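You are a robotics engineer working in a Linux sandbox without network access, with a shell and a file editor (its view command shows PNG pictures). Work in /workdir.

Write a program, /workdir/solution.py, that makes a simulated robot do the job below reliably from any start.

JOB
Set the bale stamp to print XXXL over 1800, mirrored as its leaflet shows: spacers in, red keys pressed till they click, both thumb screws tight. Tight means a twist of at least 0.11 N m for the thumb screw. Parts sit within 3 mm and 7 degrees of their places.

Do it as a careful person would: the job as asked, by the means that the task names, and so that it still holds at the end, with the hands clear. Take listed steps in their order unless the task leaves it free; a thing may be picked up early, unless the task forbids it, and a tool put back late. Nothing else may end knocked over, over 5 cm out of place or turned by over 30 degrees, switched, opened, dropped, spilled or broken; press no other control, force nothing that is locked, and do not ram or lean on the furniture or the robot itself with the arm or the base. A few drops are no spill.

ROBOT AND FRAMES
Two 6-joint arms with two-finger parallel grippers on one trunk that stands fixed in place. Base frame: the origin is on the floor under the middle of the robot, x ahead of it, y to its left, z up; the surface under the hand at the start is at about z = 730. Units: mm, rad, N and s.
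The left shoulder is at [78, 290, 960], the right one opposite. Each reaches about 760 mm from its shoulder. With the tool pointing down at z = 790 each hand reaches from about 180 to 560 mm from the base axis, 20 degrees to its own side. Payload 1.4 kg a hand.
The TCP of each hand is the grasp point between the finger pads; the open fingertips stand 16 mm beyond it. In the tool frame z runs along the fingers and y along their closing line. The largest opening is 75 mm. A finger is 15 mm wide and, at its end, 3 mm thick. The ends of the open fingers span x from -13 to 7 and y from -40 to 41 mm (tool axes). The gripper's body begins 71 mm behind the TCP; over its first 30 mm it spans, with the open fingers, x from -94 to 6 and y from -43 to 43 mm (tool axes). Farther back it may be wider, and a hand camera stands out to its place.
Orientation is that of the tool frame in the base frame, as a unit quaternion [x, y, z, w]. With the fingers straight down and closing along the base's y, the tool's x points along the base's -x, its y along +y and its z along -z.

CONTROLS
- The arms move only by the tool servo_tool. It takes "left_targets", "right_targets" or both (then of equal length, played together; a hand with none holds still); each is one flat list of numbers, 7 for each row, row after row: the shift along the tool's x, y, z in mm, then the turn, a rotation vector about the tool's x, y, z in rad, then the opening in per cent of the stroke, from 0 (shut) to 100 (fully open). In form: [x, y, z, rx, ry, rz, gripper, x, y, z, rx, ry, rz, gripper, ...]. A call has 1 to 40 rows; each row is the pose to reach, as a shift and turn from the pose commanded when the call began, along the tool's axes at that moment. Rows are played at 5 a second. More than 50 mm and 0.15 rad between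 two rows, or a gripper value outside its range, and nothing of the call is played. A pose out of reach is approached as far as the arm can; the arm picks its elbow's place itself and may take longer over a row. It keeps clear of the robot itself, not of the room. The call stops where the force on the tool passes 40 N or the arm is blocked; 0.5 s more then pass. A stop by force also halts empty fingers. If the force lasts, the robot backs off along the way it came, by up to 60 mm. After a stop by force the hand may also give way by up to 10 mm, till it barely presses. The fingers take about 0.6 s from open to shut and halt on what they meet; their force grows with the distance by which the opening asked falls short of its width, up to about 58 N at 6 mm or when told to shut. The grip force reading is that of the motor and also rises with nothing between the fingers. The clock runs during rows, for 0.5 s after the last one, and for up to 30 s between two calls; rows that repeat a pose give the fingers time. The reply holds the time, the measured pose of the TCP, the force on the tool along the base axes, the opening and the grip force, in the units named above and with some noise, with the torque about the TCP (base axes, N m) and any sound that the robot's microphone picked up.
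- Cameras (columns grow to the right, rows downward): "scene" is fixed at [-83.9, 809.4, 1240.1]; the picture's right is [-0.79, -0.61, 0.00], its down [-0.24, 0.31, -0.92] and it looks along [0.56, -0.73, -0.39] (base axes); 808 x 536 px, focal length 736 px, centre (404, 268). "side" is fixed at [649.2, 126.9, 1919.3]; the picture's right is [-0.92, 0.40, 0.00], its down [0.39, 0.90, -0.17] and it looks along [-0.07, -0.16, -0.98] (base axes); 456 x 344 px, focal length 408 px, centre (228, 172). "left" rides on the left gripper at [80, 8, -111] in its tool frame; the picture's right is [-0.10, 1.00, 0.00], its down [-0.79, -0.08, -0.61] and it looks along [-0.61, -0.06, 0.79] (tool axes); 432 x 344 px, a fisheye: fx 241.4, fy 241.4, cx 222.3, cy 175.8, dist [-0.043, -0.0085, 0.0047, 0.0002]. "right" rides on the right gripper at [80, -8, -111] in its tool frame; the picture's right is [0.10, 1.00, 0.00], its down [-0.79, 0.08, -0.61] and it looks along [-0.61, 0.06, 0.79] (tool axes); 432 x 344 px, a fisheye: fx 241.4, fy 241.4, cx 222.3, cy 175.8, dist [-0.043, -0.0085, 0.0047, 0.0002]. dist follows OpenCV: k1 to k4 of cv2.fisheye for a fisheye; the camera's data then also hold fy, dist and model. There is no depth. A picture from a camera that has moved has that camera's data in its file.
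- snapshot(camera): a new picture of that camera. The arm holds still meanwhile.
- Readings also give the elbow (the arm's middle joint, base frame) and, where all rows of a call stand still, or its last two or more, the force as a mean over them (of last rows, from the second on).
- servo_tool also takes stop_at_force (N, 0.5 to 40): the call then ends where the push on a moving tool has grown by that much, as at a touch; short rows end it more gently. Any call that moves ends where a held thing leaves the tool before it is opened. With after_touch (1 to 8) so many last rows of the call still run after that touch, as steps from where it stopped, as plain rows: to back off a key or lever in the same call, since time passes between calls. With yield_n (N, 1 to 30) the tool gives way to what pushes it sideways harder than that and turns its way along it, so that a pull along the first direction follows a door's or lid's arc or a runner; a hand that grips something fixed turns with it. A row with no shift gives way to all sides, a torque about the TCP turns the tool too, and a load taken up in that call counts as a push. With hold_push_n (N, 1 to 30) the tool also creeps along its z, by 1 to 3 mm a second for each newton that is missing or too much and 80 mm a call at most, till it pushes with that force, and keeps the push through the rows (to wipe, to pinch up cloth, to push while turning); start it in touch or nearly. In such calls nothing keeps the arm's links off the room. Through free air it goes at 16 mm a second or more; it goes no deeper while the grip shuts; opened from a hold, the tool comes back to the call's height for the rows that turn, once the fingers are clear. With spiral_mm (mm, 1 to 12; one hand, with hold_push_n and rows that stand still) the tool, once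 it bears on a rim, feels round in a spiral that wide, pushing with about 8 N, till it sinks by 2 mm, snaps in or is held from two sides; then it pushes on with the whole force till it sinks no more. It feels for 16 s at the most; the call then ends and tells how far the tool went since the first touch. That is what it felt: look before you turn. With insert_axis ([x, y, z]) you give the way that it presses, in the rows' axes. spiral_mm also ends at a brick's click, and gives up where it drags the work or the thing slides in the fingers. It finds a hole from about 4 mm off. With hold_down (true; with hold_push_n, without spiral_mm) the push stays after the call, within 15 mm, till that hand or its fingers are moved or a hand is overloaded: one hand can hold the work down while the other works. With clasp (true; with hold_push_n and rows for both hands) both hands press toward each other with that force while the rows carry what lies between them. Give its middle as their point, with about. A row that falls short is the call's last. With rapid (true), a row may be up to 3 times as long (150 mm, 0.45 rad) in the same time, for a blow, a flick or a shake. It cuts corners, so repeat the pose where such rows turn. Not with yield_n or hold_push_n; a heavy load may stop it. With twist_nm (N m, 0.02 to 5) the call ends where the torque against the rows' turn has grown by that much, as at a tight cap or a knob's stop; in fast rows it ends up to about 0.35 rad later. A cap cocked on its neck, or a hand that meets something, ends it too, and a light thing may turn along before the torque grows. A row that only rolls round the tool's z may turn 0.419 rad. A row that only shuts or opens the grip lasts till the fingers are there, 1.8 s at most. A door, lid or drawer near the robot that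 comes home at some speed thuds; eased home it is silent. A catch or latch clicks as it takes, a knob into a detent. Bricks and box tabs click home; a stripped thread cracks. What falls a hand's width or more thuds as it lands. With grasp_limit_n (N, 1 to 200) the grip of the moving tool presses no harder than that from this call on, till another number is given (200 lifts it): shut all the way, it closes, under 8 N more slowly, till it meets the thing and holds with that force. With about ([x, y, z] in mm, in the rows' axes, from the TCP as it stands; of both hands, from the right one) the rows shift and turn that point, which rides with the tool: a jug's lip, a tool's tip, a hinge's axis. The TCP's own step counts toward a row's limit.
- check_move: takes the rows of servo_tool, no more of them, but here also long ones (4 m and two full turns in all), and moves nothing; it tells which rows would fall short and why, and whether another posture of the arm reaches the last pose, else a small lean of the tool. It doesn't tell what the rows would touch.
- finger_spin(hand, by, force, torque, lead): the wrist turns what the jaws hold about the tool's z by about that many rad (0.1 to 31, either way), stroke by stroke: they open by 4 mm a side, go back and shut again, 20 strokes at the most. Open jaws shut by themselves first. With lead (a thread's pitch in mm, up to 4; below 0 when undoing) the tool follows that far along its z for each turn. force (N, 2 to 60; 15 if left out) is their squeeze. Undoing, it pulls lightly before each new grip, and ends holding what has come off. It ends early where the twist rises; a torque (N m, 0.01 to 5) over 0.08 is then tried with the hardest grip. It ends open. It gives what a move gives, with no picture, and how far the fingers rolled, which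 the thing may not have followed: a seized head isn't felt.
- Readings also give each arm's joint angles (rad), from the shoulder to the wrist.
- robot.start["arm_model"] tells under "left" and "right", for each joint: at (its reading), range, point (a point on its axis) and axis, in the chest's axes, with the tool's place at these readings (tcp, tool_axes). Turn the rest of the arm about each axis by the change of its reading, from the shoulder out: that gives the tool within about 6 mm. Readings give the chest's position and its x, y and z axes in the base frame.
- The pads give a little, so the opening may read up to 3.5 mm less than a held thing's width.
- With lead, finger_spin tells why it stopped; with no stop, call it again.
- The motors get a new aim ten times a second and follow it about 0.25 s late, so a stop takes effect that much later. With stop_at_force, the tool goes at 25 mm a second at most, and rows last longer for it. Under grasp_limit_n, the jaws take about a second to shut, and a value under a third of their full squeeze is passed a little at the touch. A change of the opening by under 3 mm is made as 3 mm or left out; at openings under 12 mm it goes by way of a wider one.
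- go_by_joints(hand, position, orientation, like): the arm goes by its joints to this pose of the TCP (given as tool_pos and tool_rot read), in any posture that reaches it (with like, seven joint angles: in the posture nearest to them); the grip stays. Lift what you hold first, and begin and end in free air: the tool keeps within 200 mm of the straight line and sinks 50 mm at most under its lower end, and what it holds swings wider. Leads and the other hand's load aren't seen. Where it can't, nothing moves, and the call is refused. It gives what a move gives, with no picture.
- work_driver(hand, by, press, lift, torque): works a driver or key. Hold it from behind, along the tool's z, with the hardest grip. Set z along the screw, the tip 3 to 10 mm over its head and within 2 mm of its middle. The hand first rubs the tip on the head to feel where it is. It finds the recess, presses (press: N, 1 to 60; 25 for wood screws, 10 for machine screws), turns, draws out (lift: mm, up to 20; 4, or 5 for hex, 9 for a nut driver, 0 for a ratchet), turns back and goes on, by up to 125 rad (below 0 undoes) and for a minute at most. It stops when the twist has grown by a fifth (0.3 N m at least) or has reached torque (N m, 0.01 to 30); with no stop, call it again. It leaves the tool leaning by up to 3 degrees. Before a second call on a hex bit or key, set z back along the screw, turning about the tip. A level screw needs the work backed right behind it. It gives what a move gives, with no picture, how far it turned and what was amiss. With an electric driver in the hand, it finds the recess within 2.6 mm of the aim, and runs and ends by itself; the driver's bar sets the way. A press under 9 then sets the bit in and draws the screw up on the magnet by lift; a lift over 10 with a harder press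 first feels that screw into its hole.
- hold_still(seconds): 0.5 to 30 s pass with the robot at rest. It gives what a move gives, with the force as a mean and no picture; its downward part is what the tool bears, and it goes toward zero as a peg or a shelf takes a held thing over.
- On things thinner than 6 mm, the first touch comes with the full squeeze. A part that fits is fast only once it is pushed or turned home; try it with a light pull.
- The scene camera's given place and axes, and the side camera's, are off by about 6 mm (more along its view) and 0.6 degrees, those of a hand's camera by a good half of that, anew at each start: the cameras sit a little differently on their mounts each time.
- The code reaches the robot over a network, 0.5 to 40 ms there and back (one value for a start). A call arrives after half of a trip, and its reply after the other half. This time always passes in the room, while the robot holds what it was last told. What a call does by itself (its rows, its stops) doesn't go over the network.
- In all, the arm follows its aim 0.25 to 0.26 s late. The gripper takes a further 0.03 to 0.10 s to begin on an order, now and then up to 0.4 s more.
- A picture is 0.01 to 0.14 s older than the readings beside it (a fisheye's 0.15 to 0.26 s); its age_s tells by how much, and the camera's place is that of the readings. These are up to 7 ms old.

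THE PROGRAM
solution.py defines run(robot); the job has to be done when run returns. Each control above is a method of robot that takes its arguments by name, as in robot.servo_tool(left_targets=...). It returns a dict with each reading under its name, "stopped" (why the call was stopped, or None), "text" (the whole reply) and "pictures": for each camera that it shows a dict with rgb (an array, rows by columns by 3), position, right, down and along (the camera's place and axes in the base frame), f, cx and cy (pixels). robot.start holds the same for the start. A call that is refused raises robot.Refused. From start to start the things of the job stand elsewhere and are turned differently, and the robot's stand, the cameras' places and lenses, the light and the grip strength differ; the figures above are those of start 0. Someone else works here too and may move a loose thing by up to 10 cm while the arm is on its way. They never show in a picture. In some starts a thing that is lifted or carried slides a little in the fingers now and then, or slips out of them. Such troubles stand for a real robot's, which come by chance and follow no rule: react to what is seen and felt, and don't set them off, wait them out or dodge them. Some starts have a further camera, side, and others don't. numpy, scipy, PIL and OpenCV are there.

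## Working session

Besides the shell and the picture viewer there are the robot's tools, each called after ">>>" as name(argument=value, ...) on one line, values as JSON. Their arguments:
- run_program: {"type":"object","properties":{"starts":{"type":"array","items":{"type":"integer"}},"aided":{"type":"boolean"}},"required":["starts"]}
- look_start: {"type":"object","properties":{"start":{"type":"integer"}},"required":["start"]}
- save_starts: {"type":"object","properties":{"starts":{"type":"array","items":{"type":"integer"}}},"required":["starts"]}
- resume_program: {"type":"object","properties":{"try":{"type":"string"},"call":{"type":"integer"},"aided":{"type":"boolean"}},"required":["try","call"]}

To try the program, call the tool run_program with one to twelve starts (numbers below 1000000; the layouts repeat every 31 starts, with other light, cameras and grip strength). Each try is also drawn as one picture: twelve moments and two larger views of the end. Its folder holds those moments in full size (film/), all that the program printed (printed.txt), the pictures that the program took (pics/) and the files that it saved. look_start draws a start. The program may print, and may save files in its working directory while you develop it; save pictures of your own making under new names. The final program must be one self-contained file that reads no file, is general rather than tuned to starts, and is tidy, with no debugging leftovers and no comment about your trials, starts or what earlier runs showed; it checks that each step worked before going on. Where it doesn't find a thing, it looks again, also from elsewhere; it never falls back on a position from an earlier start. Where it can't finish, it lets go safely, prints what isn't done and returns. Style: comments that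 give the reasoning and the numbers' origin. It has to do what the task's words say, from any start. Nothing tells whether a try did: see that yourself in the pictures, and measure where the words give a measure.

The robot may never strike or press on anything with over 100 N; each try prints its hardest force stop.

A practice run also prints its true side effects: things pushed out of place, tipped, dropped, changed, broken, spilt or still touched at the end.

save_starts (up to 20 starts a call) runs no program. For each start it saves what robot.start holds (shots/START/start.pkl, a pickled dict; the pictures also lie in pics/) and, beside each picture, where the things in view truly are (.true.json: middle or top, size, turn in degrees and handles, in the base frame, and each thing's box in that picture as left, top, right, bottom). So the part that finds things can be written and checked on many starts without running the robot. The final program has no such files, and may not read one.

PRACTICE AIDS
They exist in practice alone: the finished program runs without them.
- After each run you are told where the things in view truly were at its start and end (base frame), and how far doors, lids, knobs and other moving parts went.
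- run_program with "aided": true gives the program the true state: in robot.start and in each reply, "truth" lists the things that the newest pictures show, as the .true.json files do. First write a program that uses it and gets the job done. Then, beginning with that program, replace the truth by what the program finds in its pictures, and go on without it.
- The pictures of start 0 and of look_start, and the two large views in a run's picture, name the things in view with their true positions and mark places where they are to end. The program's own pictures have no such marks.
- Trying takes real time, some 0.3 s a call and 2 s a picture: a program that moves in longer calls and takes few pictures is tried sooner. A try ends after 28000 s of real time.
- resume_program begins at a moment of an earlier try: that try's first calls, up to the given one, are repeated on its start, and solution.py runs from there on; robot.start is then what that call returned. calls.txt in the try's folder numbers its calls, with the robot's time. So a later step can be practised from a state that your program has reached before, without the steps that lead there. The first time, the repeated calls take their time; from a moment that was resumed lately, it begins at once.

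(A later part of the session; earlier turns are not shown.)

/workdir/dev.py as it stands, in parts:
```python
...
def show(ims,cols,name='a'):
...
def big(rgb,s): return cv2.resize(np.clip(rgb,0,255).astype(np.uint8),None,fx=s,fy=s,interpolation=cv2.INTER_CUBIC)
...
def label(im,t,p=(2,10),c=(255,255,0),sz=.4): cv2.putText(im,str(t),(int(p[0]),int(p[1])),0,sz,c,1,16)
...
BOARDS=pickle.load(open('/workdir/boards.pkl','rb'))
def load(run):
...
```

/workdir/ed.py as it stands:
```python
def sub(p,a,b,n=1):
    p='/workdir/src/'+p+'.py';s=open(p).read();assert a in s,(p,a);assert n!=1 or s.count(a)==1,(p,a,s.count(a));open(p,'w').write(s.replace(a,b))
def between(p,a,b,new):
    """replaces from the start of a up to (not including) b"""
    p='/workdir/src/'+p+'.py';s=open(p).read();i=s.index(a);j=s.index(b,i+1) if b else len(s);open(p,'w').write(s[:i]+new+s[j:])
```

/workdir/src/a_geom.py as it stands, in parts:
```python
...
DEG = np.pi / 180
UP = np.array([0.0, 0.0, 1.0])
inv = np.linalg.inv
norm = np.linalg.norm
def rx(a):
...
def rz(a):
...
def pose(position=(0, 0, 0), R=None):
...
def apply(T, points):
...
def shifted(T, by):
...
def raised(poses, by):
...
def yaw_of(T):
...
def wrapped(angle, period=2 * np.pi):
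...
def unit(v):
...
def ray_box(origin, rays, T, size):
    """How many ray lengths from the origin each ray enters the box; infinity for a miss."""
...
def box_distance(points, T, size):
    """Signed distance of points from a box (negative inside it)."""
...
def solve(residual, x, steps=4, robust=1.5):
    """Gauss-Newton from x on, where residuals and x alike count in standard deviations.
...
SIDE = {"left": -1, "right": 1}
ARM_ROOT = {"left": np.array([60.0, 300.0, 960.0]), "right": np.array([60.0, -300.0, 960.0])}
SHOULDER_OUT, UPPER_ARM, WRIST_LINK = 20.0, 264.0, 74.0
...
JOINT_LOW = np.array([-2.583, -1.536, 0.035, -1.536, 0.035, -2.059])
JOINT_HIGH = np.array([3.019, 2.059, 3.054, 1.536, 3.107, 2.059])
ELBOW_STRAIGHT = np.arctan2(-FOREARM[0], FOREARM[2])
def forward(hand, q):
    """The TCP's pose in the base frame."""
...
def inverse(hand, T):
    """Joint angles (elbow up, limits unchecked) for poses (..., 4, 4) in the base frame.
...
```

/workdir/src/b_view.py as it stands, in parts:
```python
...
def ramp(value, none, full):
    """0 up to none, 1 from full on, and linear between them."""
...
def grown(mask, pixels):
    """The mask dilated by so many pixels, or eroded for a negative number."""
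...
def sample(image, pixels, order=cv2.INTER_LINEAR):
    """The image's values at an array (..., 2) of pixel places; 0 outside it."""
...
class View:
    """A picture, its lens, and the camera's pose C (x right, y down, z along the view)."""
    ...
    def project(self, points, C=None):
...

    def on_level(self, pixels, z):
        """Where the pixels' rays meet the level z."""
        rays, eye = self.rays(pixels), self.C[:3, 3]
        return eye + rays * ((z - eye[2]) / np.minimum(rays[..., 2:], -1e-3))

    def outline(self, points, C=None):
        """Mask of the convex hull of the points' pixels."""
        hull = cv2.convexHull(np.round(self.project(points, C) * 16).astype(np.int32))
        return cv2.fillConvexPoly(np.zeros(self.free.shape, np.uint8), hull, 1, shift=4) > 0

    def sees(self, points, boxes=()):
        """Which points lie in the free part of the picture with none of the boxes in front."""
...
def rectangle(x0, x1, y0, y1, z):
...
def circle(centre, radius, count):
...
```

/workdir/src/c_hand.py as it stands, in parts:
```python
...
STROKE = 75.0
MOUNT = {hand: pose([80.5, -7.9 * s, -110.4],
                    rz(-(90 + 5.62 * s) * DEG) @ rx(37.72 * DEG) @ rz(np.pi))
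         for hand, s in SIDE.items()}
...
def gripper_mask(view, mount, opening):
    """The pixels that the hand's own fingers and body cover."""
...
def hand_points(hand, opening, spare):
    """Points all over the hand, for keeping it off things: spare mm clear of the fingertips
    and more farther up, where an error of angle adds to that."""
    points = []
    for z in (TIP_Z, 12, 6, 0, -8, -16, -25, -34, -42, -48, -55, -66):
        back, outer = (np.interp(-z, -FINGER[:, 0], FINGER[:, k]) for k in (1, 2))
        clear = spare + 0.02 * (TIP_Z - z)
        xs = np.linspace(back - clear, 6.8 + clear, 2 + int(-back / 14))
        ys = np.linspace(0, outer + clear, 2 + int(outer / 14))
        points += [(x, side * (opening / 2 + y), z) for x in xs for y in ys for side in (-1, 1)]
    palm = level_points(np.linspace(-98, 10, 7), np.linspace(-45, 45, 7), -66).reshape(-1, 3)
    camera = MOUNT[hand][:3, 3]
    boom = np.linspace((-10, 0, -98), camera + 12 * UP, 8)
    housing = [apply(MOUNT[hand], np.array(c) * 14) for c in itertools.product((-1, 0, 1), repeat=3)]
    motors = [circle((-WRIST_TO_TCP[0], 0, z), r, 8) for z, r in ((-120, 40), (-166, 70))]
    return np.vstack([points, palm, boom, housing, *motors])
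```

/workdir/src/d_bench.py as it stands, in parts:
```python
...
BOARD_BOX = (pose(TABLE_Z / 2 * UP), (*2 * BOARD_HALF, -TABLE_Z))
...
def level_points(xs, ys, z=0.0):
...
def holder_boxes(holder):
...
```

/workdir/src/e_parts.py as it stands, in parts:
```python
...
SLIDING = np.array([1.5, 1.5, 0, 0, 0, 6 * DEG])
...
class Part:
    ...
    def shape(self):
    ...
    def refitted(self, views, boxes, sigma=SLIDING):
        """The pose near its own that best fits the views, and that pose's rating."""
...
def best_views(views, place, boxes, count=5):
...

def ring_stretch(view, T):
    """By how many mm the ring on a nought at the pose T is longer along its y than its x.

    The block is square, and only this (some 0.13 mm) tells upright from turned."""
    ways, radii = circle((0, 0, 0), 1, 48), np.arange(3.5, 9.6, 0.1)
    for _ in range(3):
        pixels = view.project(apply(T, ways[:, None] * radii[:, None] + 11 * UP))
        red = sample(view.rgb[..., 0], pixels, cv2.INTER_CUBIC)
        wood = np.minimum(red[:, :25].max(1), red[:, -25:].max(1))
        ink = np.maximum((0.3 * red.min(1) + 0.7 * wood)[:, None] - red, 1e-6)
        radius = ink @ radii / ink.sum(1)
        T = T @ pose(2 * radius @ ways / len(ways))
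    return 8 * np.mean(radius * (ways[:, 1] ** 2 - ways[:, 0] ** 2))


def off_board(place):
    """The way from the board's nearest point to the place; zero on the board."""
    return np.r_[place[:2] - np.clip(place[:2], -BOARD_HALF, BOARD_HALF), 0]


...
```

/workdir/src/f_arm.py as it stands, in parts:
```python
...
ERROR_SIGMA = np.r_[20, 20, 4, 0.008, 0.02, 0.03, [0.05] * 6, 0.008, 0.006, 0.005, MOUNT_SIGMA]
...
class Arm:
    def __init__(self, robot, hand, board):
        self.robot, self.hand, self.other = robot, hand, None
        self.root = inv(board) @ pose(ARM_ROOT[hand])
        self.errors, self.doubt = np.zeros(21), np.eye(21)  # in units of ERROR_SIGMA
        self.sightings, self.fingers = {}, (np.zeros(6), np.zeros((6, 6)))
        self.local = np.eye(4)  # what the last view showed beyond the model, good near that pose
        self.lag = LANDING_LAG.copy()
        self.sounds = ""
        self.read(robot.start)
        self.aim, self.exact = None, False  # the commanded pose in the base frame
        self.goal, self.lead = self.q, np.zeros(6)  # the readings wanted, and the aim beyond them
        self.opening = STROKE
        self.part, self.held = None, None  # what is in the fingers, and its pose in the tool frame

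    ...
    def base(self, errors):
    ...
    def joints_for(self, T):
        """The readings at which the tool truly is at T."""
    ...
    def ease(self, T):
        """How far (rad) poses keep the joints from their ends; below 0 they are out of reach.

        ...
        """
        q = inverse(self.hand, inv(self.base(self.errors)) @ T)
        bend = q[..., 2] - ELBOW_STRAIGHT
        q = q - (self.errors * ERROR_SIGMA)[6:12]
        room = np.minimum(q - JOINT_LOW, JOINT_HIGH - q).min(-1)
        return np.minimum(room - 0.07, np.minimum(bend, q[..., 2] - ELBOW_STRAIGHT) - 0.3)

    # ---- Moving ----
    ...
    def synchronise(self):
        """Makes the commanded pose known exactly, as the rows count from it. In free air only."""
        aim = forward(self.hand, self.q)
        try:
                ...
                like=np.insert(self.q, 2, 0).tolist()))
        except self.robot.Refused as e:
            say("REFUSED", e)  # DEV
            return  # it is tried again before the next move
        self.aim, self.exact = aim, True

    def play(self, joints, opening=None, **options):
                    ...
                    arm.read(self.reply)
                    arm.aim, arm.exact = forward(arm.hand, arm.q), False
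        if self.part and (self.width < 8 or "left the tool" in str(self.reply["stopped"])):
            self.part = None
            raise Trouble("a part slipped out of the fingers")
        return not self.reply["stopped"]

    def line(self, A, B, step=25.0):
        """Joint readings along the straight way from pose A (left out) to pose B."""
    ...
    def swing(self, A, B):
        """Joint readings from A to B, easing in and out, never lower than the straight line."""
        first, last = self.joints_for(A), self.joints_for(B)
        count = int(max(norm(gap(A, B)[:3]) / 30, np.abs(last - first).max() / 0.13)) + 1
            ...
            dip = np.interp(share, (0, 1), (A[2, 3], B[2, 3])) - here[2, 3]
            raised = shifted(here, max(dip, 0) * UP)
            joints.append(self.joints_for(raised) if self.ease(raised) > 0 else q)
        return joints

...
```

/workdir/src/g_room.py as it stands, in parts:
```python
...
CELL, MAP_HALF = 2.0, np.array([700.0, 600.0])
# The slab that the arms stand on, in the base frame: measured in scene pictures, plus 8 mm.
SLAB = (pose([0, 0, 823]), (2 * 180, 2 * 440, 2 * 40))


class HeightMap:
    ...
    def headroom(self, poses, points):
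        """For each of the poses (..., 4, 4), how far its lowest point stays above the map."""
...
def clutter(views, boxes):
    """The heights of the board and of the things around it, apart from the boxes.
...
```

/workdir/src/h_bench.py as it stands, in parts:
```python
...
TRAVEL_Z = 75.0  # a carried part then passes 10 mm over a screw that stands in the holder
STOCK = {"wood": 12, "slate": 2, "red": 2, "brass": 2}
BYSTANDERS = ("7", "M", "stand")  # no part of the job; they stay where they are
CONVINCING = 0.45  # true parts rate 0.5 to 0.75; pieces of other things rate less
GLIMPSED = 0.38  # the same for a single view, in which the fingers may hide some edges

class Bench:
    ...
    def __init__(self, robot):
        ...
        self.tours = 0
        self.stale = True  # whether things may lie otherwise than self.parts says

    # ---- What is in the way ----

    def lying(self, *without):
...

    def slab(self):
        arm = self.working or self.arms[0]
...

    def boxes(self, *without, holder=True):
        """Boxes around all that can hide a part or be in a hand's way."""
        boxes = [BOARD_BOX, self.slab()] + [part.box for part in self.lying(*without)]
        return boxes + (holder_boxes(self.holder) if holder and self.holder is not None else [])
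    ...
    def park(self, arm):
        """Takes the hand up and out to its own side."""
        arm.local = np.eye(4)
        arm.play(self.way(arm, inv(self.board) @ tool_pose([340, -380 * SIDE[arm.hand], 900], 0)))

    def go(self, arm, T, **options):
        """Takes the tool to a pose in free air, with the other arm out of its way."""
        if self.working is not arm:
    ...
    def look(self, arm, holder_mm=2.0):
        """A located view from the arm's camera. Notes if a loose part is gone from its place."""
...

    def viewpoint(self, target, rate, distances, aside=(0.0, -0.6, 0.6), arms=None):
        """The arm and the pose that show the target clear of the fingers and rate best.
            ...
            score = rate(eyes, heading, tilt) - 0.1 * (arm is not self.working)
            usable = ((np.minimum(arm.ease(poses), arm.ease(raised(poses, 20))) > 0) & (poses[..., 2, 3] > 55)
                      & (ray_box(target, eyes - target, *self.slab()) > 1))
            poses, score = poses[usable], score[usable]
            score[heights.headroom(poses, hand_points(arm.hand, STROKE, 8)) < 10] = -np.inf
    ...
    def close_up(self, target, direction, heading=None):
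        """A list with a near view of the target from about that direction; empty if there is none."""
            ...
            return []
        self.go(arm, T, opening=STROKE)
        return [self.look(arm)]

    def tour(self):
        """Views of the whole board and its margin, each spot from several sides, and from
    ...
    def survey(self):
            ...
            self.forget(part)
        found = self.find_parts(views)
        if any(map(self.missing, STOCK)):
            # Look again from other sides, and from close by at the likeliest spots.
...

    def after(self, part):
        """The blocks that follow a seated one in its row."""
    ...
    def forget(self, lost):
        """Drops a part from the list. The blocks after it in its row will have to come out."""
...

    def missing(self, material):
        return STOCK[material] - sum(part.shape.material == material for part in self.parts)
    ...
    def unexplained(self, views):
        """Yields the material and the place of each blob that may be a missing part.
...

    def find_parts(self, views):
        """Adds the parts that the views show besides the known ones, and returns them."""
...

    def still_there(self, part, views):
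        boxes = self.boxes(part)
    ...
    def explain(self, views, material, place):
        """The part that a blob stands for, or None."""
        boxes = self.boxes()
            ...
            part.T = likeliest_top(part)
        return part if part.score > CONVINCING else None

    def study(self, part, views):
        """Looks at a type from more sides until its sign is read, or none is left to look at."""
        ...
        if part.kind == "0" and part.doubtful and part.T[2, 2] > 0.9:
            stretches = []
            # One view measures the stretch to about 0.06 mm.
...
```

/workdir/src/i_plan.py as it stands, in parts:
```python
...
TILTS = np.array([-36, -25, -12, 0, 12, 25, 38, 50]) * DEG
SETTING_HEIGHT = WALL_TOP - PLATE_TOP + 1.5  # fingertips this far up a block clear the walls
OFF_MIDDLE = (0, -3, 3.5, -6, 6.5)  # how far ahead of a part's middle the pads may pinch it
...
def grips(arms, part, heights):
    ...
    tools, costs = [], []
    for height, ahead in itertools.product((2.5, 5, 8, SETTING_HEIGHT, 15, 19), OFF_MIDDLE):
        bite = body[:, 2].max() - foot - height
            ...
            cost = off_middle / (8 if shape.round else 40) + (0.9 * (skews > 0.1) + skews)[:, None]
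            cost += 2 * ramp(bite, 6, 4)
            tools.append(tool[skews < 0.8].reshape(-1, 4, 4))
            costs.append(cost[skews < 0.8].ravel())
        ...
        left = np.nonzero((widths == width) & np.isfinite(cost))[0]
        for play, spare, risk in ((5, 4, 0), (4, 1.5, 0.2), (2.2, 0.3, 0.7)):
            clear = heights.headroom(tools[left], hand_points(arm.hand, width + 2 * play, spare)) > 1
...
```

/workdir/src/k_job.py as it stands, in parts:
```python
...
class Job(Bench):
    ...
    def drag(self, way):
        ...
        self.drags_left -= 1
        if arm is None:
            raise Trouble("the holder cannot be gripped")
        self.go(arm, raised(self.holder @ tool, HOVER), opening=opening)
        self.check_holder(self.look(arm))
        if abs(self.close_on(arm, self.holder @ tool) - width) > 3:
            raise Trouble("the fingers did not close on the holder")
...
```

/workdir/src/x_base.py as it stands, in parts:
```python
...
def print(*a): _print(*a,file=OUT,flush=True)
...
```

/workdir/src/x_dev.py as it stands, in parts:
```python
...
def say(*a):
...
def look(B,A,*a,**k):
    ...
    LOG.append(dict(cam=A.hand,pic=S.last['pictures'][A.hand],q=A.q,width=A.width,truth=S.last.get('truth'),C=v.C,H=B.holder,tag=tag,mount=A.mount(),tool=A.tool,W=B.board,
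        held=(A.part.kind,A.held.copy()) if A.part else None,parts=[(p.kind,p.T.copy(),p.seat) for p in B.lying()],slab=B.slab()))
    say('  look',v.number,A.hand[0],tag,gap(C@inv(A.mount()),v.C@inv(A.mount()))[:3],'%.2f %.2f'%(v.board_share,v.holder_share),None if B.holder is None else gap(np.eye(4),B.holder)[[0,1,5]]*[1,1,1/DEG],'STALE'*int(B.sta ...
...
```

```bash
cd /workdir; cat runs/022_start*/out.txt | grep '^stands spacer' | awk '{printf "%s/%s ",$3,$4}'; echo; cat runs/022_start*/out.txt | grep '^stands [^sk]' | awk '{print int($3*20)/20}' | sort -n | uniq -c | awk '{printf "%s:%s ",$2,$1}'; echo; cat runs/022_start*/out.txt runs/017_start*/out.txt | grep ' stroke' | awk '{print $NF}' | sort -n | uniq -c | awk '{printf "%s:%s ",$2,$1}'; echo;  grep -h '^ring' runs/022_start*/out.txt | tr '\n' ' ' | sed 's/ring//g; s/  */ /g'
```

```text
0.61/0.71 0.61/0.50 0.49/0.58 0.50/0.49 0.50/0.52 0.49/0.62 0.48/0.49 0.55/0.56 0.47/0.63 0.56/0.58 0.36/0.43 0.27/0.39 0.60/0.48 0.64/0.71 0.39/0.45 0.49/0.48 0.49/0.48 0.48/0.47 0.44/0.43 0.45/0.60 0.60/0.53 
0.2:2 0.25:1 0.35:1 0.7:4 0.75:4 0.8:11 0.85:25 0.9:91 0.95:30 
23.1:12 23.2:48 23.4:64 23.5:3 23.6:7 23.7:8 23.8:21 24.3:2 
 [ 0.05 0.15 -0.05 0.17] [-0.02 -0.11 -0.07 -0.1 ] [-6.84 0. ] [ 0.16 -0.06 -0.01 -0.05 0.09 0.23] [ 0.1 0.1 0.05 -0.05 0.05 -0.09] [0.15 0.09 0.04] [0.18 0.1 ] [0.18 0.1 ] [0.01 0.18 0.23] [0.12 0.04 0.16] [-0.03 0.06 0.2 0.02] [ 0.12 -0.08 0.07 0.07 0.13] [ 0.03 0.21 -0. 0.02] [0.01 0.09 0.16] [ 0.14 0.08 -0.09 0.05 0.06 0. ] [ 0.01 0.15 0.01 -0.03 0.11 0.07] [ 0.05 0.04 0.08 -0.05 0. 0.07] [ 0.02 -0.05 -0.12 -0.13] [0.12 0.1 0.18] 
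```

```bash
cd /workdir; cat > t24.py <<'E'
from dev import *
out=[]
for r in sorted(glob.glob('runs/0[12]*_start*')):
    if not os.path.exists(r+'/log.pkl') or int(r[5:8])<16: continue
    L=pickle.load(open(r+'/log.pkl','rb'));s=int(r.split('start')[1]);W=BOARDS[s%31]
    for k,l in enumerate(L):
        if l.get('tag') not in('study','take','put_down','set_block','proofread') or 'parts' not in l: continue
        for t in l['truth'] or []:
            if t['name']!='figure nought type' or t['tilt']>3: continue
            p=apply(inv(W),t['centre']);yaw=t['yaw']*DEG-yaw_of(W)
            if norm(l['C'][:3,3]-p)>215: continue
            c=[T for kind,T,seat in l['parts'] if kind=='0' and norm(T[:3,3]-p)<6 and T[2,2]>.9]
            if not c: continue
            T=c[0];T=T@pose(R=rz(np.round(wrapped(yaw-yaw_of(T))/(np.pi/2))*np.pi/2))
            v=View(l['pic']);v.C=l['C'];v.free&=~grown(gripper_mask(v,l['mount'],l['width']),3)
            if not v.sees(apply(T,circle((0,0,11),10,12))).all(): continue
            out.append(dict(run=r[5:],k=k,tag=l['tag'],pic=l['pic'],C=l['C'],T=T,size=t['size'],s=ring_stretch(v,T)))
pickle.dump(out,open('noughts.pkl','wb'))
print(len(out),collections.Counter(str(o['size']) for o in out).most_common(4))
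for tag in set(o['tag'] for o in out):
    s=np.array([o['s'] for o in out if o['tag']==tag]);print(tag,len(s),s.mean().round(3),s.std().round(3),(s<0).mean().round(2))
for r in sorted(set(o['run'] for o in out)):
    s=np.array([o['s'] for o in out if o['run']==r and o['tag']=='study']);print(r,len(s),s.mean().round(2),s.std().round(2),end=' | ')
E
python t24.py 2>&1 | grep -v Warn
```

```text
  s=np.array([o['s'] for o in out if o['run']==r and o['tag']=='study']);print(r,len(s),s.mean().round(2),s.std().round(2),end=' | ')
  ret = ret.dtype.type(ret / rcount)
  ret = _var(a, axis=axis, dtype=dtype, out=out, ddof=ddof,
  arrmean = um.true_divide(arrmean, div, out=arrmean,
  ret = ret.dtype.type(ret / rcount)
654 [('[22.0, 22.0, 24.0]', 654)]
proofread 50 0.084 0.083 0.14
put_down 45 -0.048 0.491 0.29
set_block 205 -0.008 0.259 0.41
take 153 0.003 0.293 0.37
study 201 0.04 0.404 0.21
016_start0 6 0.2 0.16 | 016_start12 9 0.05 0.06 | 016_start16 12 0.05 0.08 | 016_start2 10 0.09 0.07 | 016_start20 12 0.01 0.31 | 016_start30 7 0.12 0.07 | 017_start0 7 0.09 0.07 | 017_start12 12 0.05 0.05 | 017_start16 14 -0.06 0.45 | 017_start2 11 0.08 0.07 | 017_start20 9 0.05 0.09 | 017_start30 7 0.08 0.04 | 021_start0 0 nan nan | 022_start0 17 -0.24 1.23 | 022_start16 11 0.07 0.08 | 022_start17 5 0.14 0.07 | 022_start21 8 0.07 0.08 | 022_start28 12 0.11 0.12 | 022_start30 10 0.07 0.08 | 022_start7 15 0.06 0.08 | 022_start9 7 0.1 0.06 | 
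```

```bash
cd /workdir; cat > t25.py <<'E'
from dev import *
D=pickle.load(open('noughts.pkl','rb'))
st=np.arange(-13.875,14,.25);G=level_points(st,-st)
def centre(v,T):
    ways, radii = circle((0, 0, 0), 1, 48), np.arange(3.5, 9.6, 0.1)
    for _ in range(4):
        red = sample(v.rgb[..., 0], v.project(apply(T, ways[:, None] * radii[:, None] + 11 * UP)), cv2.INTER_CUBIC)
        wood = np.minimum(red[:, :25].max(1), red[:, -25:].max(1))
        ink = np.maximum((0.3 * red.min(1) + 0.7 * wood)[:, None] - red, 1e-6)
        radius = ink @ radii / ink.sum(1)
        T = T @ pose(2 * radius @ ways / len(ways))
    return T,radius
tops=[];sides=[[] for _ in range(4)];rad=[];keep=[]
for o in D:
    v=View(o['pic']);v.C=o['C'];T,r=centre(v,o['T'])
    if r.std()>.25: continue
    o['T']=T;o['r']=r;keep.append(o)
    e=unit(apply(inv(T),v.C[:3,3]));raw=o['pic']['rgb'].astype(np.float32).mean(2);o['e']=e
    if e[2]>.93:
        p=sample(raw,v.project(apply(T,G+10*UP)),cv2.INTER_CUBIC);tops.append(p/p[46:66,46:66].mean());rad.append(r)
    for j in range(4):
        F=T@pose(R=rz(j*np.pi/2))@pose([0,-11,0],rx(np.pi/2))
        if unit(v.C[:3,3]-F[:3,3])@F[:3,2]>.3 and o['tag'] in('take','put_down','study'):
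            p=sample(raw,v.project(apply(F,G)),cv2.INTER_CUBIC);sides[j].append(p/p[40:80,36:76].mean())
pickle.dump(keep,open('noughts2.pkl','wb'))
print(len(tops),[len(s) for s in sides]);m=np.mean(tops,0);print((np.mean(rad,0)-np.mean(rad)).round(2),np.mean(rad))
ims=[m*180,128+(m-1)*900,128+(m-np.rot90(m))*1500,128+(m-np.rot90(m,2))*1500]+[128+(np.mean(s,0)-1)*400 for s in sides]
show([big(i,2.5) for i in ims],4)
E
python t25.py
```

```text
295 [29, 68, 46, 73]
[ 0.01 -0.02 -0.02  0.02 -0.01 -0.01  0.02 -0.01 -0.01  0.04  0.01  0.01  0.04  0.   -0.01  0.03  0.   -0.    0.03 -0.02 -0.02  0.01 -0.02 -0.03  0.   -0.03 -0.02  0.02 -0.02 -0.02  0.01 -0.02 -0.01
  0.03  0.01  0.01  0.05  0.03  0.03  0.05  0.   -0.02 -0.   -0.05 -0.04  0.   -0.03 -0.03] 6.648668825183328
```

View /workdir/v/a.png

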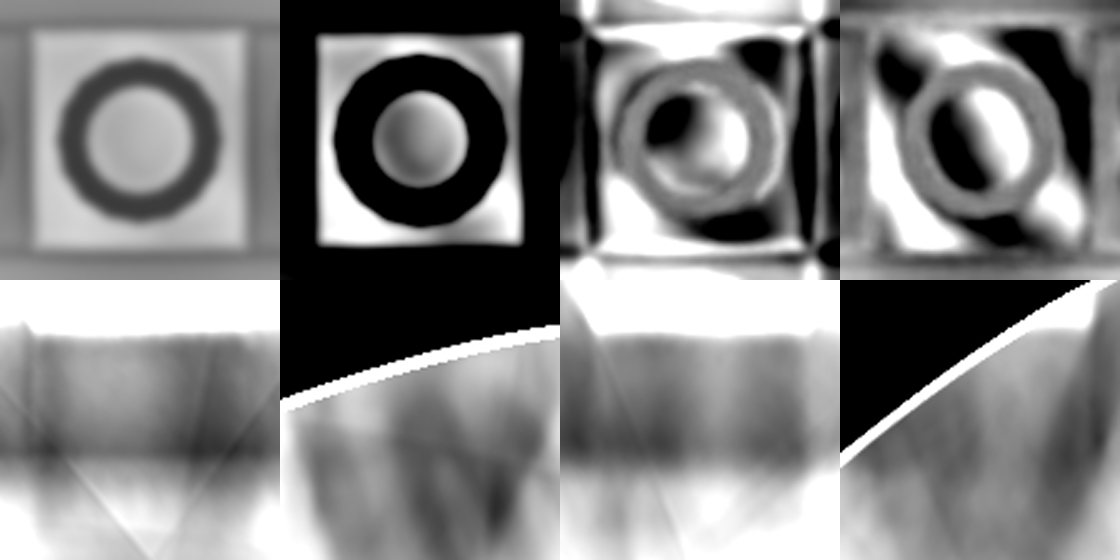

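```bash
cd /workdir; cat > t26.py <<'E'
from dev import *
D=pickle.load(open('noughts2.pkl','rb'))
st=np.arange(-11.875,12,.25);G=level_points(st,-st)
g=collections.defaultdict(list)
for o in D:
    if o['e'][2]<.9 or o['tag']!='study': continue
    v=View(o['pic']);v.C=o['C'];raw=o['pic']['rgb'].astype(np.float32).mean(2)
    p=sample(raw,v.project(apply(o['T'],G+10*UP)),cv2.INTER_CUBIC);p/=np.median(p[p>p.mean()])
    g[o['run'].split('start')[1],int(round(yaw_of(o['T'])/DEG/12))*12].append(p)
ims=[]
for k in sorted(g):
    if len(g[k])<2: continue
    im=np.dstack([big(128+(np.mean(g[k],0)-1)*800,1.6)]*3);label(im,f'{k[0]} {k[1]} n{len(g[k])}');ims.append(im)
show(ims,7)
E
python t26.py
```

```text
(no output)
```

View /workdir/v/a.png

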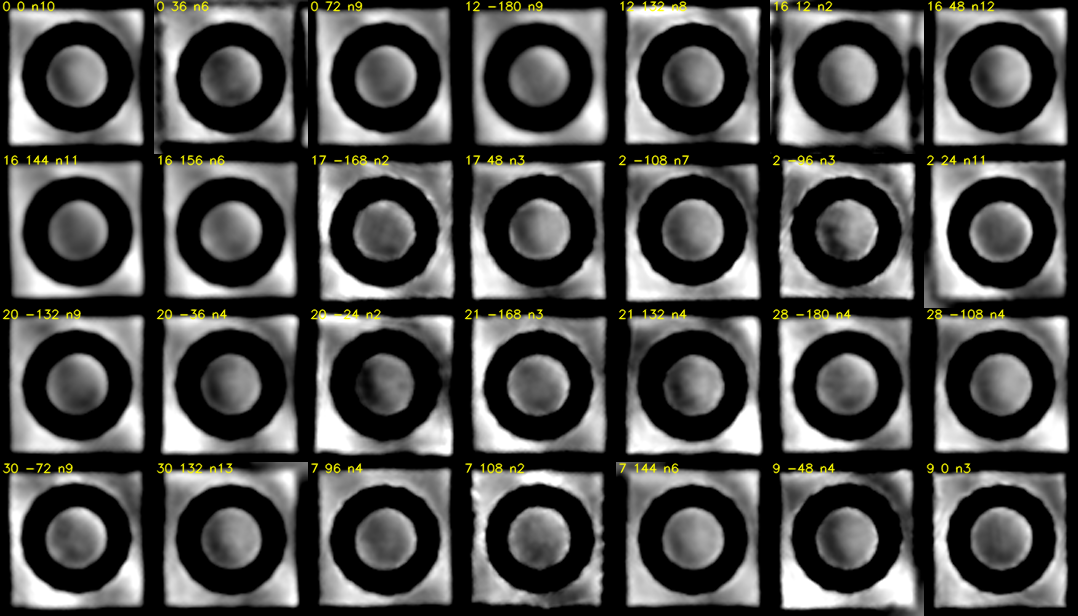

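```bash
cd /workdir; cat > t27.py <<'E'
from dev import *
D=pickle.load(open('noughts.pkl','rb'));K={(o['run'],o['k']) for o in pickle.load(open('noughts2.pkl','rb'))}
R=[]
for o in D:
    if (o['run'],o['k']) not in K: continue
    v=View(o['pic']);v.C=o['C'];T=o['T']
    ways, radii = circle((0, 0, 0), 1, 48), np.arange(3.5, 9.6, 0.1)
    for _ in range(4):
        red = sample(v.rgb[..., 0], v.project(apply(T, ways[:, None] * radii[:, None] + 11 * UP)), cv2.INTER_CUBIC)
        wood = np.minimum(red[:, :25].max(1), red[:, -25:].max(1))
        ink = np.maximum((0.3 * red.min(1) + 0.7 * wood)[:, None] - red, 1e-6)
        radius = ink @ radii / ink.sum(1)
        T = T @ pose(2 * radius @ ways / len(ways))
    def lean(spots,r):
        g=np.log(sample(v.grey,v.project(apply(T,spots[:,None]+circle(10*UP,r,8)))).max(1)+1)
        return 2*g@unit(spots)[:,:2]/len(spots)
    a=lean(np.array(rectangle(-8.6,8.6,-8.6,8.6,0)),.6);b=lean(circle((0,0,0),2.8,8),.3)
    e=unit(apply(inv(T),v.C[:3,3]))
    R.append((o['tag'],e[2],*a,*b,o['run'],o['k'],radius.std()))
np.set_printoptions(precision=3)
for tag in('study','take','put_down','set_block','proofread'):
  for lo,hi in((0,.9),(.9,.97),(.97,1)):
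    x=np.array([r[2:6] for r in R if r[0]==tag and lo<r[1]<=hi and r[-1]<.25])
    if len(x):
        up=np.c_[-x[:,0]-x[:,3],-x[:,1]+x[:,2]];ang=np.arctan2(up[:,0],up[:,1])/DEG
        print(tag,lo,len(x),x.mean(0),x.std(0),'ang',ang.mean().round(),ang.std().round(),ang.min().round(),ang.max().round())
E
python t27.py
```

```text
study 0 24 [ 0.001 -0.028  0.039  0.037] [0.091 0.062 0.072 0.052] ang -27.0 59.0 -128.0 104.0
study 0.9 37 [-0.019 -0.035  0.039  0.038] [0.041 0.038 0.024 0.022] ang -10.0 42.0 -106.0 103.0
study 0.97 138 [ 0.011 -0.03   0.058  0.026] [0.046 0.051 0.027 0.018] ang -21.0 36.0 -135.0 173.0
take 0 106 [ 0.003 -0.044  0.053  0.02 ] [0.068 0.083 0.067 0.046] ang -12.0 59.0 -178.0 178.0
take 0.9 33 [-0.023 -0.044  0.045  0.042] [0.148 0.073 0.097 0.036] ang 6.0 64.0 -113.0 154.0
take 0.97 12 [ 0.042 -0.046  0.068  0.032] [0.083 0.05  0.027 0.013] ang -30.0 28.0 -64.0 22.0
put_down 0 28 [-0.033 -0.049  0.049  0.036] [0.066 0.045 0.041 0.045] ang -3.0 39.0 -57.0 115.0
put_down 0.9 10 [-0.004 -0.037  0.05   0.035] [0.023 0.055 0.033 0.015] ang 6.0 62.0 -52.0 132.0
put_down 0.97 4 [ 0.004 -0.019  0.081  0.027] [0.071 0.011 0.009 0.019] ang -12.0 21.0 -48.0 6.0
set_block 0 119 [-0.006 -0.06   0.052  0.022] [0.067 0.124 0.077 0.057] ang -14.0 58.0 -174.0 155.0
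set_block 0.9 64 [-0.012 -0.054  0.056  0.035] [0.109 0.145 0.059 0.042] ang -9.0 63.0 -175.0 161.0
set_block 0.97 21 [ 0.042 -0.022  0.066  0.039] [0.094 0.031 0.022 0.02 ] ang -35.0 35.0 -70.0 62.0
proofread 0 1 [ 0.124 -0.168  0.101  0.028] [0. 0. 0. 0.] ang -30.0 0.0 -30.0 -30.0
proofread 0.9 33 [-0.005 -0.027  0.058  0.028] [0.079 0.063 0.029 0.02 ] ang -11.0 43.0 -60.0 150.0
proofread 0.97 16 [ 0.001 -0.044  0.061  0.025] [0.027 0.02  0.028 0.011] ang -13.0 15.0 -39.0 18.0
```

```bash
cd /workdir; cat > t27.py <<'E'
from dev import *
D=[o for o in pickle.load(open('noughts2.pkl','rb')) if o['e'][2]>.93 and o['tag'] in('study','proofread')]
st=np.arange(-11.875,12,.25);G=level_points(st,st)
P=[]
for o in D:
    v=View(o['pic']);v.C=o['C'];P.append(np.log(sample(v.rgb,v.project(apply(o['T'],G+10*UP)),cv2.INTER_CUBIC).clip(0)+8))
P=np.array(P);pickle.dump((P,[(o['run'],o['k'],o['tag'],o['e'],o['s'],o['T']) for o in D]),open('np.pkl','wb'))
g=P.mean(3);h=P[...,0]-P[...,2];c=norm(G,axis=-1)<4
g=g-g[:,c].mean(1)[:,None,None];h=h-h[:,c].mean(1)[:,None,None]
show([big(i[::-1],3) for i in (128+g.mean(0)*1000,g.std(0)*2500,128+h.mean(0)*2500,h.std(0)*6000)],4)
E
python t27.py
```

```text
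(no output)
```

View /workdir/v/a.png

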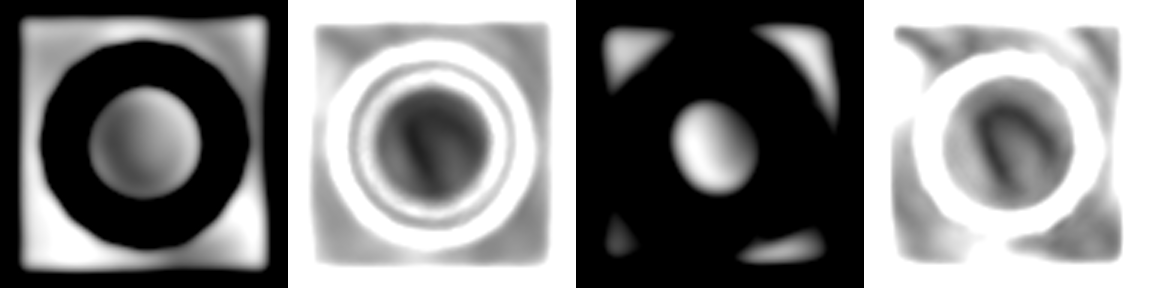

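```bash
cd /workdir; cat > t28.py <<'E'
from dev import *
P,M=pickle.load(open('np.pkl','rb'))
st=np.arange(-11.875,12,.25);G=level_points(st,st);z=G[...,0]+1j*G[...,1];r=abs(z)
g=P.mean(3);h=P[...,0]-P[...,2]
F={}
for n,I in(('g',g),('h',h)):
    for R in(3,3.6,4.2):
        m=r<R;F[n+'1_%.1f'%R]=(I[:,m]*z[m]).mean(1)/np.mean(r[m]**2)*2
    m=r<3.6;F[n+'2']=(I[:,m]*z[m]**2).mean(1)/np.mean(r[m]**4)*2
    for c in(7.8,8.3):
        m=(np.hypot(abs(z.real)-c,abs(z.imag)-c)<1);F[n+'c%.1f'%c]=(I[:,m]*z[m]/r[m]).mean(1)
key=[(m[0],int(round(yaw_of(m[5])/DEG/12)),int(m[5][0,3]//15)) for m in M];grp=collections.defaultdict(list)
for i,k in enumerate(key): grp[k].append(i)
def rep(n,f):
    a=np.angle(f/f.mean())/DEG;ga=np.array([np.angle(f[i[:2]].mean()/f.mean())/DEG for i in grp.values() if len(i)>1])
    print(n,'mean %.4f at %.0f'%(abs(f.mean()),np.angle(f.mean())/DEG),'snr %.1f'%(abs(f.mean())/f.std()*1.41),'sd %.0f'%a.std(),'over45 %.2f'%(abs(a)>45).mean(),'pairs',len(ga),np.sort(abs(ga))[-4:].round())
for n,f in F.items(): rep(n,f)
for names in(['g1_3.6','h1_3.6'],['g1_3.6','gc8.3'],['h1_3.6','hc8.3'],['g1_3.6','h1_3.6','gc8.3','hc8.3'],['g1_3.0','h1_3.0','gc8.3','hc8.3']):
    X=np.array([F[n]/F[n].mean() for n in names]);C=np.cov(X).real;w=np.linalg.solve(C,np.ones(len(X)));w/=w.sum();rep(str(names)+str(w),w@X)
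E
python t28.py
```

```text
g1_3.0 mean 0.0232 at 24 snr 2.7 sd 22 over45 0.05 pairs 59 [28. 32. 33. 35.]
g1_3.6 mean 0.0213 at 25 snr 2.7 sd 23 over45 0.05 pairs 59 [25. 31. 34. 35.]
g1_4.2 mean 0.0190 at 26 snr 2.8 sd 23 over45 0.04 pairs 59 [28. 33. 33. 35.]
g2 mean 0.0016 at 68 snr 1.0 sd 84 over45 0.41 pairs 59 [153. 155. 160. 175.]
gc7.8 mean 0.0298 at -102 snr 1.3 sd 48 over45 0.27 pairs 59 [ 95. 108. 111. 128.]
gc8.3 mean 0.0224 at -91 snr 1.0 sd 61 over45 0.38 pairs 59 [109. 113. 124. 139.]
h1_3.0 mean 0.0177 at -153 snr 3.6 sd 14 over45 0.00 pairs 59 [24. 26. 27. 36.]
h1_3.6 mean 0.0160 at -151 snr 3.5 sd 15 over45 0.00 pairs 59 [27. 28. 30. 40.]
h1_4.2 mean 0.0141 at -149 snr 3.4 sd 17 over45 0.01 pairs 59 [30. 31. 33. 42.]
h2 mean 0.0011 at -116 snr 1.0 sd 93 over45 0.45 pairs 59 [176. 177. 178. 179.]
hc7.8 mean 0.0223 at 84 snr 2.1 sd 33 over45 0.12 pairs 59 [46. 64. 65. 72.]
hc8.3 mean 0.0176 at 97 snr 1.8 sd 38 over45 0.15 pairs 59 [68. 77. 79. 81.]
['g1_3.6', 'h1_3.6'][0.21 0.79] mean 1.0000 at -0 snr 3.6 sd 15 over45 0.00 pairs 59 [24. 24. 26. 32.]
['g1_3.6', 'gc8.3'][0.89 0.11] mean 1.0000 at -0 snr 2.9 sd 20 over45 0.05 pairs 59 [26. 26. 34. 38.]
['h1_3.6', 'hc8.3'][0.83 0.17] mean 1.0000 at -0 snr 3.7 sd 13 over45 0.00 pairs 59 [19. 19. 21. 27.]
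['g1_3.6', 'h1_3.6', 'gc8.3', 'hc8.3'][0.14 0.72 0.05 0.09] mean 1.0000 at -0 snr 3.8 sd 13 over45 0.00 pairs 59 [20. 21. 22. 24.]
['g1_3.0', 'h1_3.0', 'gc8.3', 'hc8.3'][0.11 0.76 0.04 0.09] mean 1.0000 at -0 snr 3.8 sd 11 over45 0.00 pairs 59 [18. 19. 19. 20.]
```

```bash
cd /workdir; cp -r src src_022b; cat > e1.py <<'E'
from ed import *
between('e_parts','def ring_stretch','def off_board','''def nought_upright(view, T):
    """The evidence, about 1 for and -1 against, that a nought has the pose T and not one that
    is turned by a quarter.

    Its block is square and its ring round, so only the wood tells: inside the ring the grain's
    hue changes by 1.8 % a mm, along a line at 27 degrees to the row."""
    ways, radii = circle((0, 0, 0), 1, 48), np.arange(3.5, 9.6, 0.1)
    for _ in range(4):  # centres T on the ring
        pixels = view.project(apply(T, ways[:, None] * radii[:, None] + 11 * UP))
        red = sample(view.rgb[..., 0], pixels, cv2.INTER_CUBIC)
        wood = np.minimum(red[:, :25].max(1), red[:, -25:].max(1))
        ink = np.maximum((0.3 * red.min(1) + 0.7 * wood)[:, None] - red, 1e-6)
        radius = ink @ radii / ink.sum(1)
        T = T @ pose(2 * radius @ ways / len(ways))
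    spots = np.vstack([ways * r for r in (1.2, 2.0, 2.7)])
    red, _, blue = np.log(sample(view.rgb, view.project(apply(T, spots + 10 * UP))).T + 8)
    along, across, _ = np.abs(2 * (red - blue) @ spots @ rz(27 * DEG)) / (spots**2).sum()
    return np.clip((along - across) / 0.014, -1.2, 1.2) if radius.std() < 0.25 else 0.0


''')
between('b_view','    def on_level','    def outline','')
sub('c_hand','''    palm = level_points(np.linspace(-98, 10, 7), np.linspace(-45, 45, 7), -66).reshape(-1, 3)
''','''    body = [level_points(np.linspace(-98, 10, count), np.linspace(-45, 45, 7), z).reshape(-1, 3)
            for z, count in ((-66, 7), (-85, 2), (-105, 2))]
''')
sub('c_hand','''    return np.vstack([points, palm, boom, housing, *motors])
''','''    return np.vstack([points, *body, boom, housing, *motors])


def camera_room(hand, T, q):
    """How many mm the camera may still come nearer to the upper arm, for poses in the base frame
    and their joint angles. The robot refuses to bring it within 75 mm of that link's axis."""
    swing, lean = SIDE[hand] * q[..., :1], q[..., 1:2]
    outward = np.cos(swing) * [1, 0, 0] + np.sin(swing) * [0, 1, 0]
    link = np.sin(lean) * outward + np.cos(lean) * UP
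    way = T[..., :3, :] @ MOUNT[hand][:, 3] - ARM_ROOT[hand] - SHOULDER_OUT * outward
    return norm(np.cross(way, link), axis=-1) - 85
''')
sub('f_arm','''        q = inverse(self.hand, inv(self.base(self.errors)) @ T)
        bend = q[..., 2] - ELBOW_STRAIGHT
        q = q - (self.errors * ERROR_SIGMA)[6:12]
        room = np.minimum(q - JOINT_LOW, JOINT_HIGH - q).min(-1)
        return np.minimum(room - 0.07, np.minimum(bend, q[..., 2] - ELBOW_STRAIGHT) - 0.3)
''','''        T = inv(self.base(self.errors)) @ T
        q = inverse(self.hand, T)
        read = q - (self.errors * ERROR_SIGMA)[6:12]
        return np.min([np.minimum(read - JOINT_LOW, JOINT_HIGH - read).min(-1) - 0.07,
                       np.minimum(q[..., 2], read[..., 2]) - ELBOW_STRAIGHT - 0.3,
                       camera_room(self.hand, T, q) / 100], 0)
''')
sub('f_arm','''        self.aim, self.exact = None, False  # the commanded pose in the base frame
''','''        self.aim, self.exact = forward(hand, self.q), False  # the commanded pose in the base frame
''')
sub('f_arm','''        except self.robot.Refused as e:
            say("REFUSED", e)  # DEV
''','''        except self.robot.Refused:
            say("REFUSED", traceback.format_exc()[-200:])  # DEV
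''')
sub('f_arm','''                    arm.aim, arm.exact = forward(arm.hand, arm.q), False
''','''                    arm.aim, arm.exact = forward(arm.hand, arm.q), False
            elif np.abs(inverse(self.hand, self.aim) - self.q).max() > 0.4:
                aims = []  # the arm has been left behind, and more rows would only wind it up
                say("left behind", self.reply["text"][-300:])  # DEV
                self.synchronise()
''')
sub('f_arm','''        """Joint readings from A to B, easing in and out, never lower than the straight line."""
''','''        """Joint readings from A to B, easing in and out, never lower than the straight line,
        and far enough out for the camera to pass the upper arm."""
''')
sub('f_arm','''            raised = shifted(here, max(dip, 0) * UP)
            joints.append(self.joints_for(raised) if self.ease(raised) > 0 else q)
''','''            crowding = max(-camera_room(self.hand, forward(self.hand, q), q), 0)
            outward = unit((here[:3, 3] - self.root[:3, 3]) * [1, 1, 0])
            here = shifted(here, max(dip, 0) * UP + 1.5 * crowding * outward)
            joints.append(self.joints_for(here) if crowding or self.ease(here) > 0 else q)
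''')
sub('g_room','''# The slab that the arms stand on, in the base frame: measured in scene pictures, plus 8 mm.
SLAB = (pose([0, 0, 823]), (2 * 180, 2 * 440, 2 * 40))
''','''# Each arm's half of the slab that they stand on, in the base frame: as measured in scene
# pictures, plus 8 mm.
SLAB = {hand: (pose([0, -220 * s, 823]), (360, 440, 80)) for hand, s in SIDE.items()}
''')
between('h_bench','    def slab(self)','    def boxes','''    def slabs(self):
        return [(arm.base(arm.errors) @ SLAB[arm.hand][0], SLAB[arm.hand][1]) for arm in self.arms]

''')
sub('h_bench','[BOARD_BOX, self.slab()]','[BOARD_BOX, *self.slabs()]')
sub('h_bench','''            usable = ((np.minimum(arm.ease(poses), arm.ease(raised(poses, 20))) > 0) & (poses[..., 2, 3] > 55)
                      & (ray_box(target, eyes - target, *self.slab()) > 1))
''','''            usable = (np.minimum(arm.ease(poses), arm.ease(raised(poses, 20))) > 0) & (poses[..., 2, 3] > 55)
            for slab in self.slabs():
                usable &= ray_box(target, eyes - target, *slab) > 1
''')
sub('x_dev','slab=B.slab()','slab=B.slabs()')
sub('h_bench','''STOCK = {"wood": 12, "slate": 2, "red": 2, "brass": 2}
''','''# What there is to find: ten types (two are spares) and the screws' two wooden stands, and two
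# each of spacers, keys and screws.
STOCK = {"wood": 12, "slate": 2, "red": 2, "brass": 2}
''')
sub('h_bench','''GLIMPSED = 0.38''','''BEYOND_DOUBT = 0.6  # a find that rates less gets a closer look
GLIMPSED = 0.38''')
sub('h_bench','''        self.stale = True  # whether things may lie otherwise than self.parts says
''','''        self.stale = True  # whether things may lie otherwise than self.parts says
        self.suspects = []  # places where a part was not as it had seemed
''')
sub('h_bench','''        arm.local = np.eye(4)
        for _ in range(3):
            if norm(''','''        arm.local = np.eye(4)
        for attempt in range(3):
            if attempt == 2:
                self.park(arm)  # from there the way is another one
            if norm(''')
sub('h_bench','''    def viewpoint(self''','''    def look_from(self, arm, T):
        """A view from the pose T, or from as near to it as the arm gets."""
        with contextlib.suppress(Trouble):
            self.go(arm, T, opening=STROKE)
        return self.look(arm)

    def viewpoint(self''')
sub('h_bench','''        if arm is None:
            return []
        self.go(arm, T, opening=STROKE)
        return [self.look(arm)]
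''','''        return [self.look_from(arm, T)] if arm else []
''')
sub('h_bench','''                self.go(arm, T, opening=STROKE)
                own.append(self.look(arm))
''','''                own.append(self.look_from(arm, T))
''')
between('h_bench','''        found = self.find_parts(views)
        if any(''','    def after(self','''        self.map_clutter(views)
        known, visited = list(self.parts), []
        while self.suspects:
            self.visit(self.suspects.pop(), views, visited)
        self.find_parts(views, visited)
        if any(map(self.missing, STOCK)):
            # Look again from other sides, and from close by at the likeliest spots.
            views += self.tour()
            for _, place in itertools.islice(self.unexplained(views), 2):
                self.visit(place, views, visited)
            self.find_parts(views, visited)
        self.stale = False
        for part in sorted(self.lying(*known), key=lambda part: part.place[0] * -SIDE[self.working.hand]):
            self.study(part, best_views(views, part.place, self.boxes(part)))
            if part.score < GLIMPSED:
                self.distrust(part)

    def map_clutter(self, views):
        self.fixed = clutter(views, [part.box for part in self.parts] + holder_boxes(self.holder))

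    def visit(self, place, views, visited):
        """Adds a close-up of the place to the views, and says so, unless they have one already."""
        if len(visited) >= 10 or any(norm(place - spot) < 20 for spot in visited):
            return False
        visited.append(place)
        views += self.close_up(place, UP, self.tours * 50 * DEG)
        return True

''')
sub('h_bench','''    def missing(self''','''    def distrust(self, part):
        """Has the next survey make out anew, from close by, what lies in the part's place."""
        self.forget(part)
        self.suspects.append(part.place)

    def missing(self''')
between('h_bench','    def find_parts','    def still_there','''    def find_parts(self, views, visited):
        """Adds the parts that the views show besides the known ones."""
        for material, place in self.unexplained(views):
            part = self.explain(views, material, place)
            if part and GLIMPSED < part.score < BEYOND_DOUBT and self.visit(part.place, views, visited):
                part = self.explain(views, material, place)
            if part and part.score > CONVINCING:
                self.parts.append(part)
        self.map_clutter(views)

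''')
sub('h_bench','''        """The part that a blob stands for, or None."""''','''        """The part that best explains a blob; None if it is out of sight or a known part."""''')
sub('h_bench','''        return part if part.score > CONVINCING else None
''','''        return part if all(box_distance(part.place, *other.box) > 4 for other in self.parts) else None
''')
between('h_bench','''            stretches = []''','','''            evidence = []
            while abs(sum(evidence)) < 1.4 and len(evidence) < 5:
                near = self.close_up(part.place, UP, len(evidence) * 75 * DEG)
                part.T, part.score = part.refitted(near or views, boxes, SLIDING / 2)
                evidence.append(sum(nought_upright(view, part.T) for view in near))
            say("ring", np.array(evidence))  # DEV
            part.T, part.doubtful = part.T @ pose(R=rz((sum(evidence) < 0) * np.pi / 2)), abs(sum(evidence)) < 0.5


''')
# grips
sub('i_plan','''    for height, ahead in itertools.product((2.5, 5, 8, SETTING_HEIGHT, 15, 19), OFF_MIDDLE):''','''    for height, ahead in itertools.product((1.5, 2.5, 5, 8, SETTING_HEIGHT, 15, 19), OFF_MIDDLE):''')
sub('i_plan','''            cost += 2 * ramp(bite, 6, 4)
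''','''            # Tilted far forward, the fingers reach down with a corner only, which may miss a round head.
            cost += 2 * ramp(bite - 2 * shape.round * ramp(TILTS, 0, TILTS[-1]), 6, 4) + 0.2 * (height < 2)
''')
sub('i_plan','''        for play, spare, risk in''','''        # The shutting fingers should not catch a neighbour as well.
        cost[left] += 2 * (heights.headroom(tools[left], hand_points(arm.hand, width - 6, 0)) < 0)
        for play, spare, risk in''')
E
python e1.py; cat > t29.py <<'E'
from dev import *
q=np.array([0.337,-0.141,2.447,0.969,2.164,0.595]);print(camera_room('left',forward('left',q),q))
q=np.array([0.325,-0.106,2.473,1.218,2.053,1.871]);T=forward('left',q);print(camera_room('left',T,q),box_distance(apply(T,hand_points('left',75,0)),*SLAB['left']).min())
q=np.array([0.337,-0.141,2.447,0.969,2.164,0.595]);T=forward('left',q);print(T[:3,3],box_distance(apply(T,hand_points('left',75,0)),*SLAB['left']).min())
D=[o for o in pickle.load(open('noughts.pkl','rb')) if o['tag'] in('study','proofread')];e=[]
for o in D:
    v=View(o['pic']);v.C=o['C'];e.append(nought_upright(v,o['T']))
print(np.histogram(e,[-1.3,-.6,-.2,-1e-6,1e-6,.2,.4,.6,.8,1,1.3]))
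L=pickle.load(open('runs/022_start17/log.pkl','rb'));q=L[161]['q'];T=forward('left',q);print(q,T[:3,3],camera_room('left',T,q),box_distance(apply(T,hand_points('left',75,0)),*SLAB['left']).min())
E
python t29.py; head -c 1500 runs/023_start17/printed.txt
```

```text
-23.98751214901317
68.48386369537988 -2.8064735942271
[214.9  322.57 882.73] 32.30133514927755
(array([  0,   5,   1,   2,   4,   7,  24,  41,  46, 121]), array([-1.3, -0.6, -0.2, -0. ,  0. ,  0.2,  0.4,  0.6,  0.8,  1. ,  1.3]))
[0.35 0.1  2.64 0.54 2.44 1.73] [255.69 334.39 806.05] 92.13146571850501 0.7705089265046468
from [0.36 0.11 2.64 0.55 2.44 1.74] aim [ 0.32 -0.12  2.38  0.97  1.74 -1.16] got [ 0.34 -0.14  2.45  0.97  2.16  0.59] 39 time_s: 1337.0
left_tool_pos: [214.9, 323.0, 882.6]
left_tool_rot: [-0.104, 0.949, 0.289, 0.074]
left_contact_force: [-0.5, -0.2, -0.9]
left_ft_torque: [0.07, 0.02, 0.11]
left_gripper_width: 74.8
left_finger_force: 0.0
left_joint angles: [0.335, -0.141, 0.0, 2.447, 0.969, 2.164, 0.595]
left_elbow: [44.0, 306.3, 1221.1]
left hand out of reach, approached as far as the arm can: row 21 (row 21: the arm would meet the ro []
from [ 0.34 -0.14  2.45  0.97  2.16  0.59] aim [ 0.32  0.13  2.56  0.55  1.73 -1.22] got [ 0.34 -0.14  2.45  0.97  2.16  0.59] 13 time_s: 1337.8
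left_tool_pos: [215.0, 322.9, 882.7]
left_tool_rot: [-0.103, 0.949, 0.289, 0.074]
left_contact_force: [-1.1, -0.8, -0.6]
left_ft_torque: [0.09, 0.02, 0.05]
left_gripper_width: 74.8
left_finger_force: 0.1
left_joint angles: [0.337, -0.141, 0.0, 2.447, 0.969, 2.164, 0.595]
left_elbow: [44.0, 306.3, 1221.1]
left hand out of reach, approached as far as the arm can: row 1 (row 1: the arm would meet the robo []
from [ 0.34 -0.14  2.45  0.97  2.16  0.59] aim [ 0.31  0.09  2.55  0.6   1.72 -1.23] got [ 0.5  -0.06  2.27  1.43  1.99  2.04] 40 time_s: 1340.3
left_tool_pos: [197.3, 261.2, 903.3]
left_tool_rot: [-0.623, 0.717, 0.287, 0.122]
left_contact_force: [-0.5, 0.0, -0.2]
left_ft_torque: [-0.01, -0.01, -0.01]
left_gripper_width: 74.8
left_finger_force: 0.1
left_joint angles: [0.501, -0.063, 0.0, 2.272, 
```

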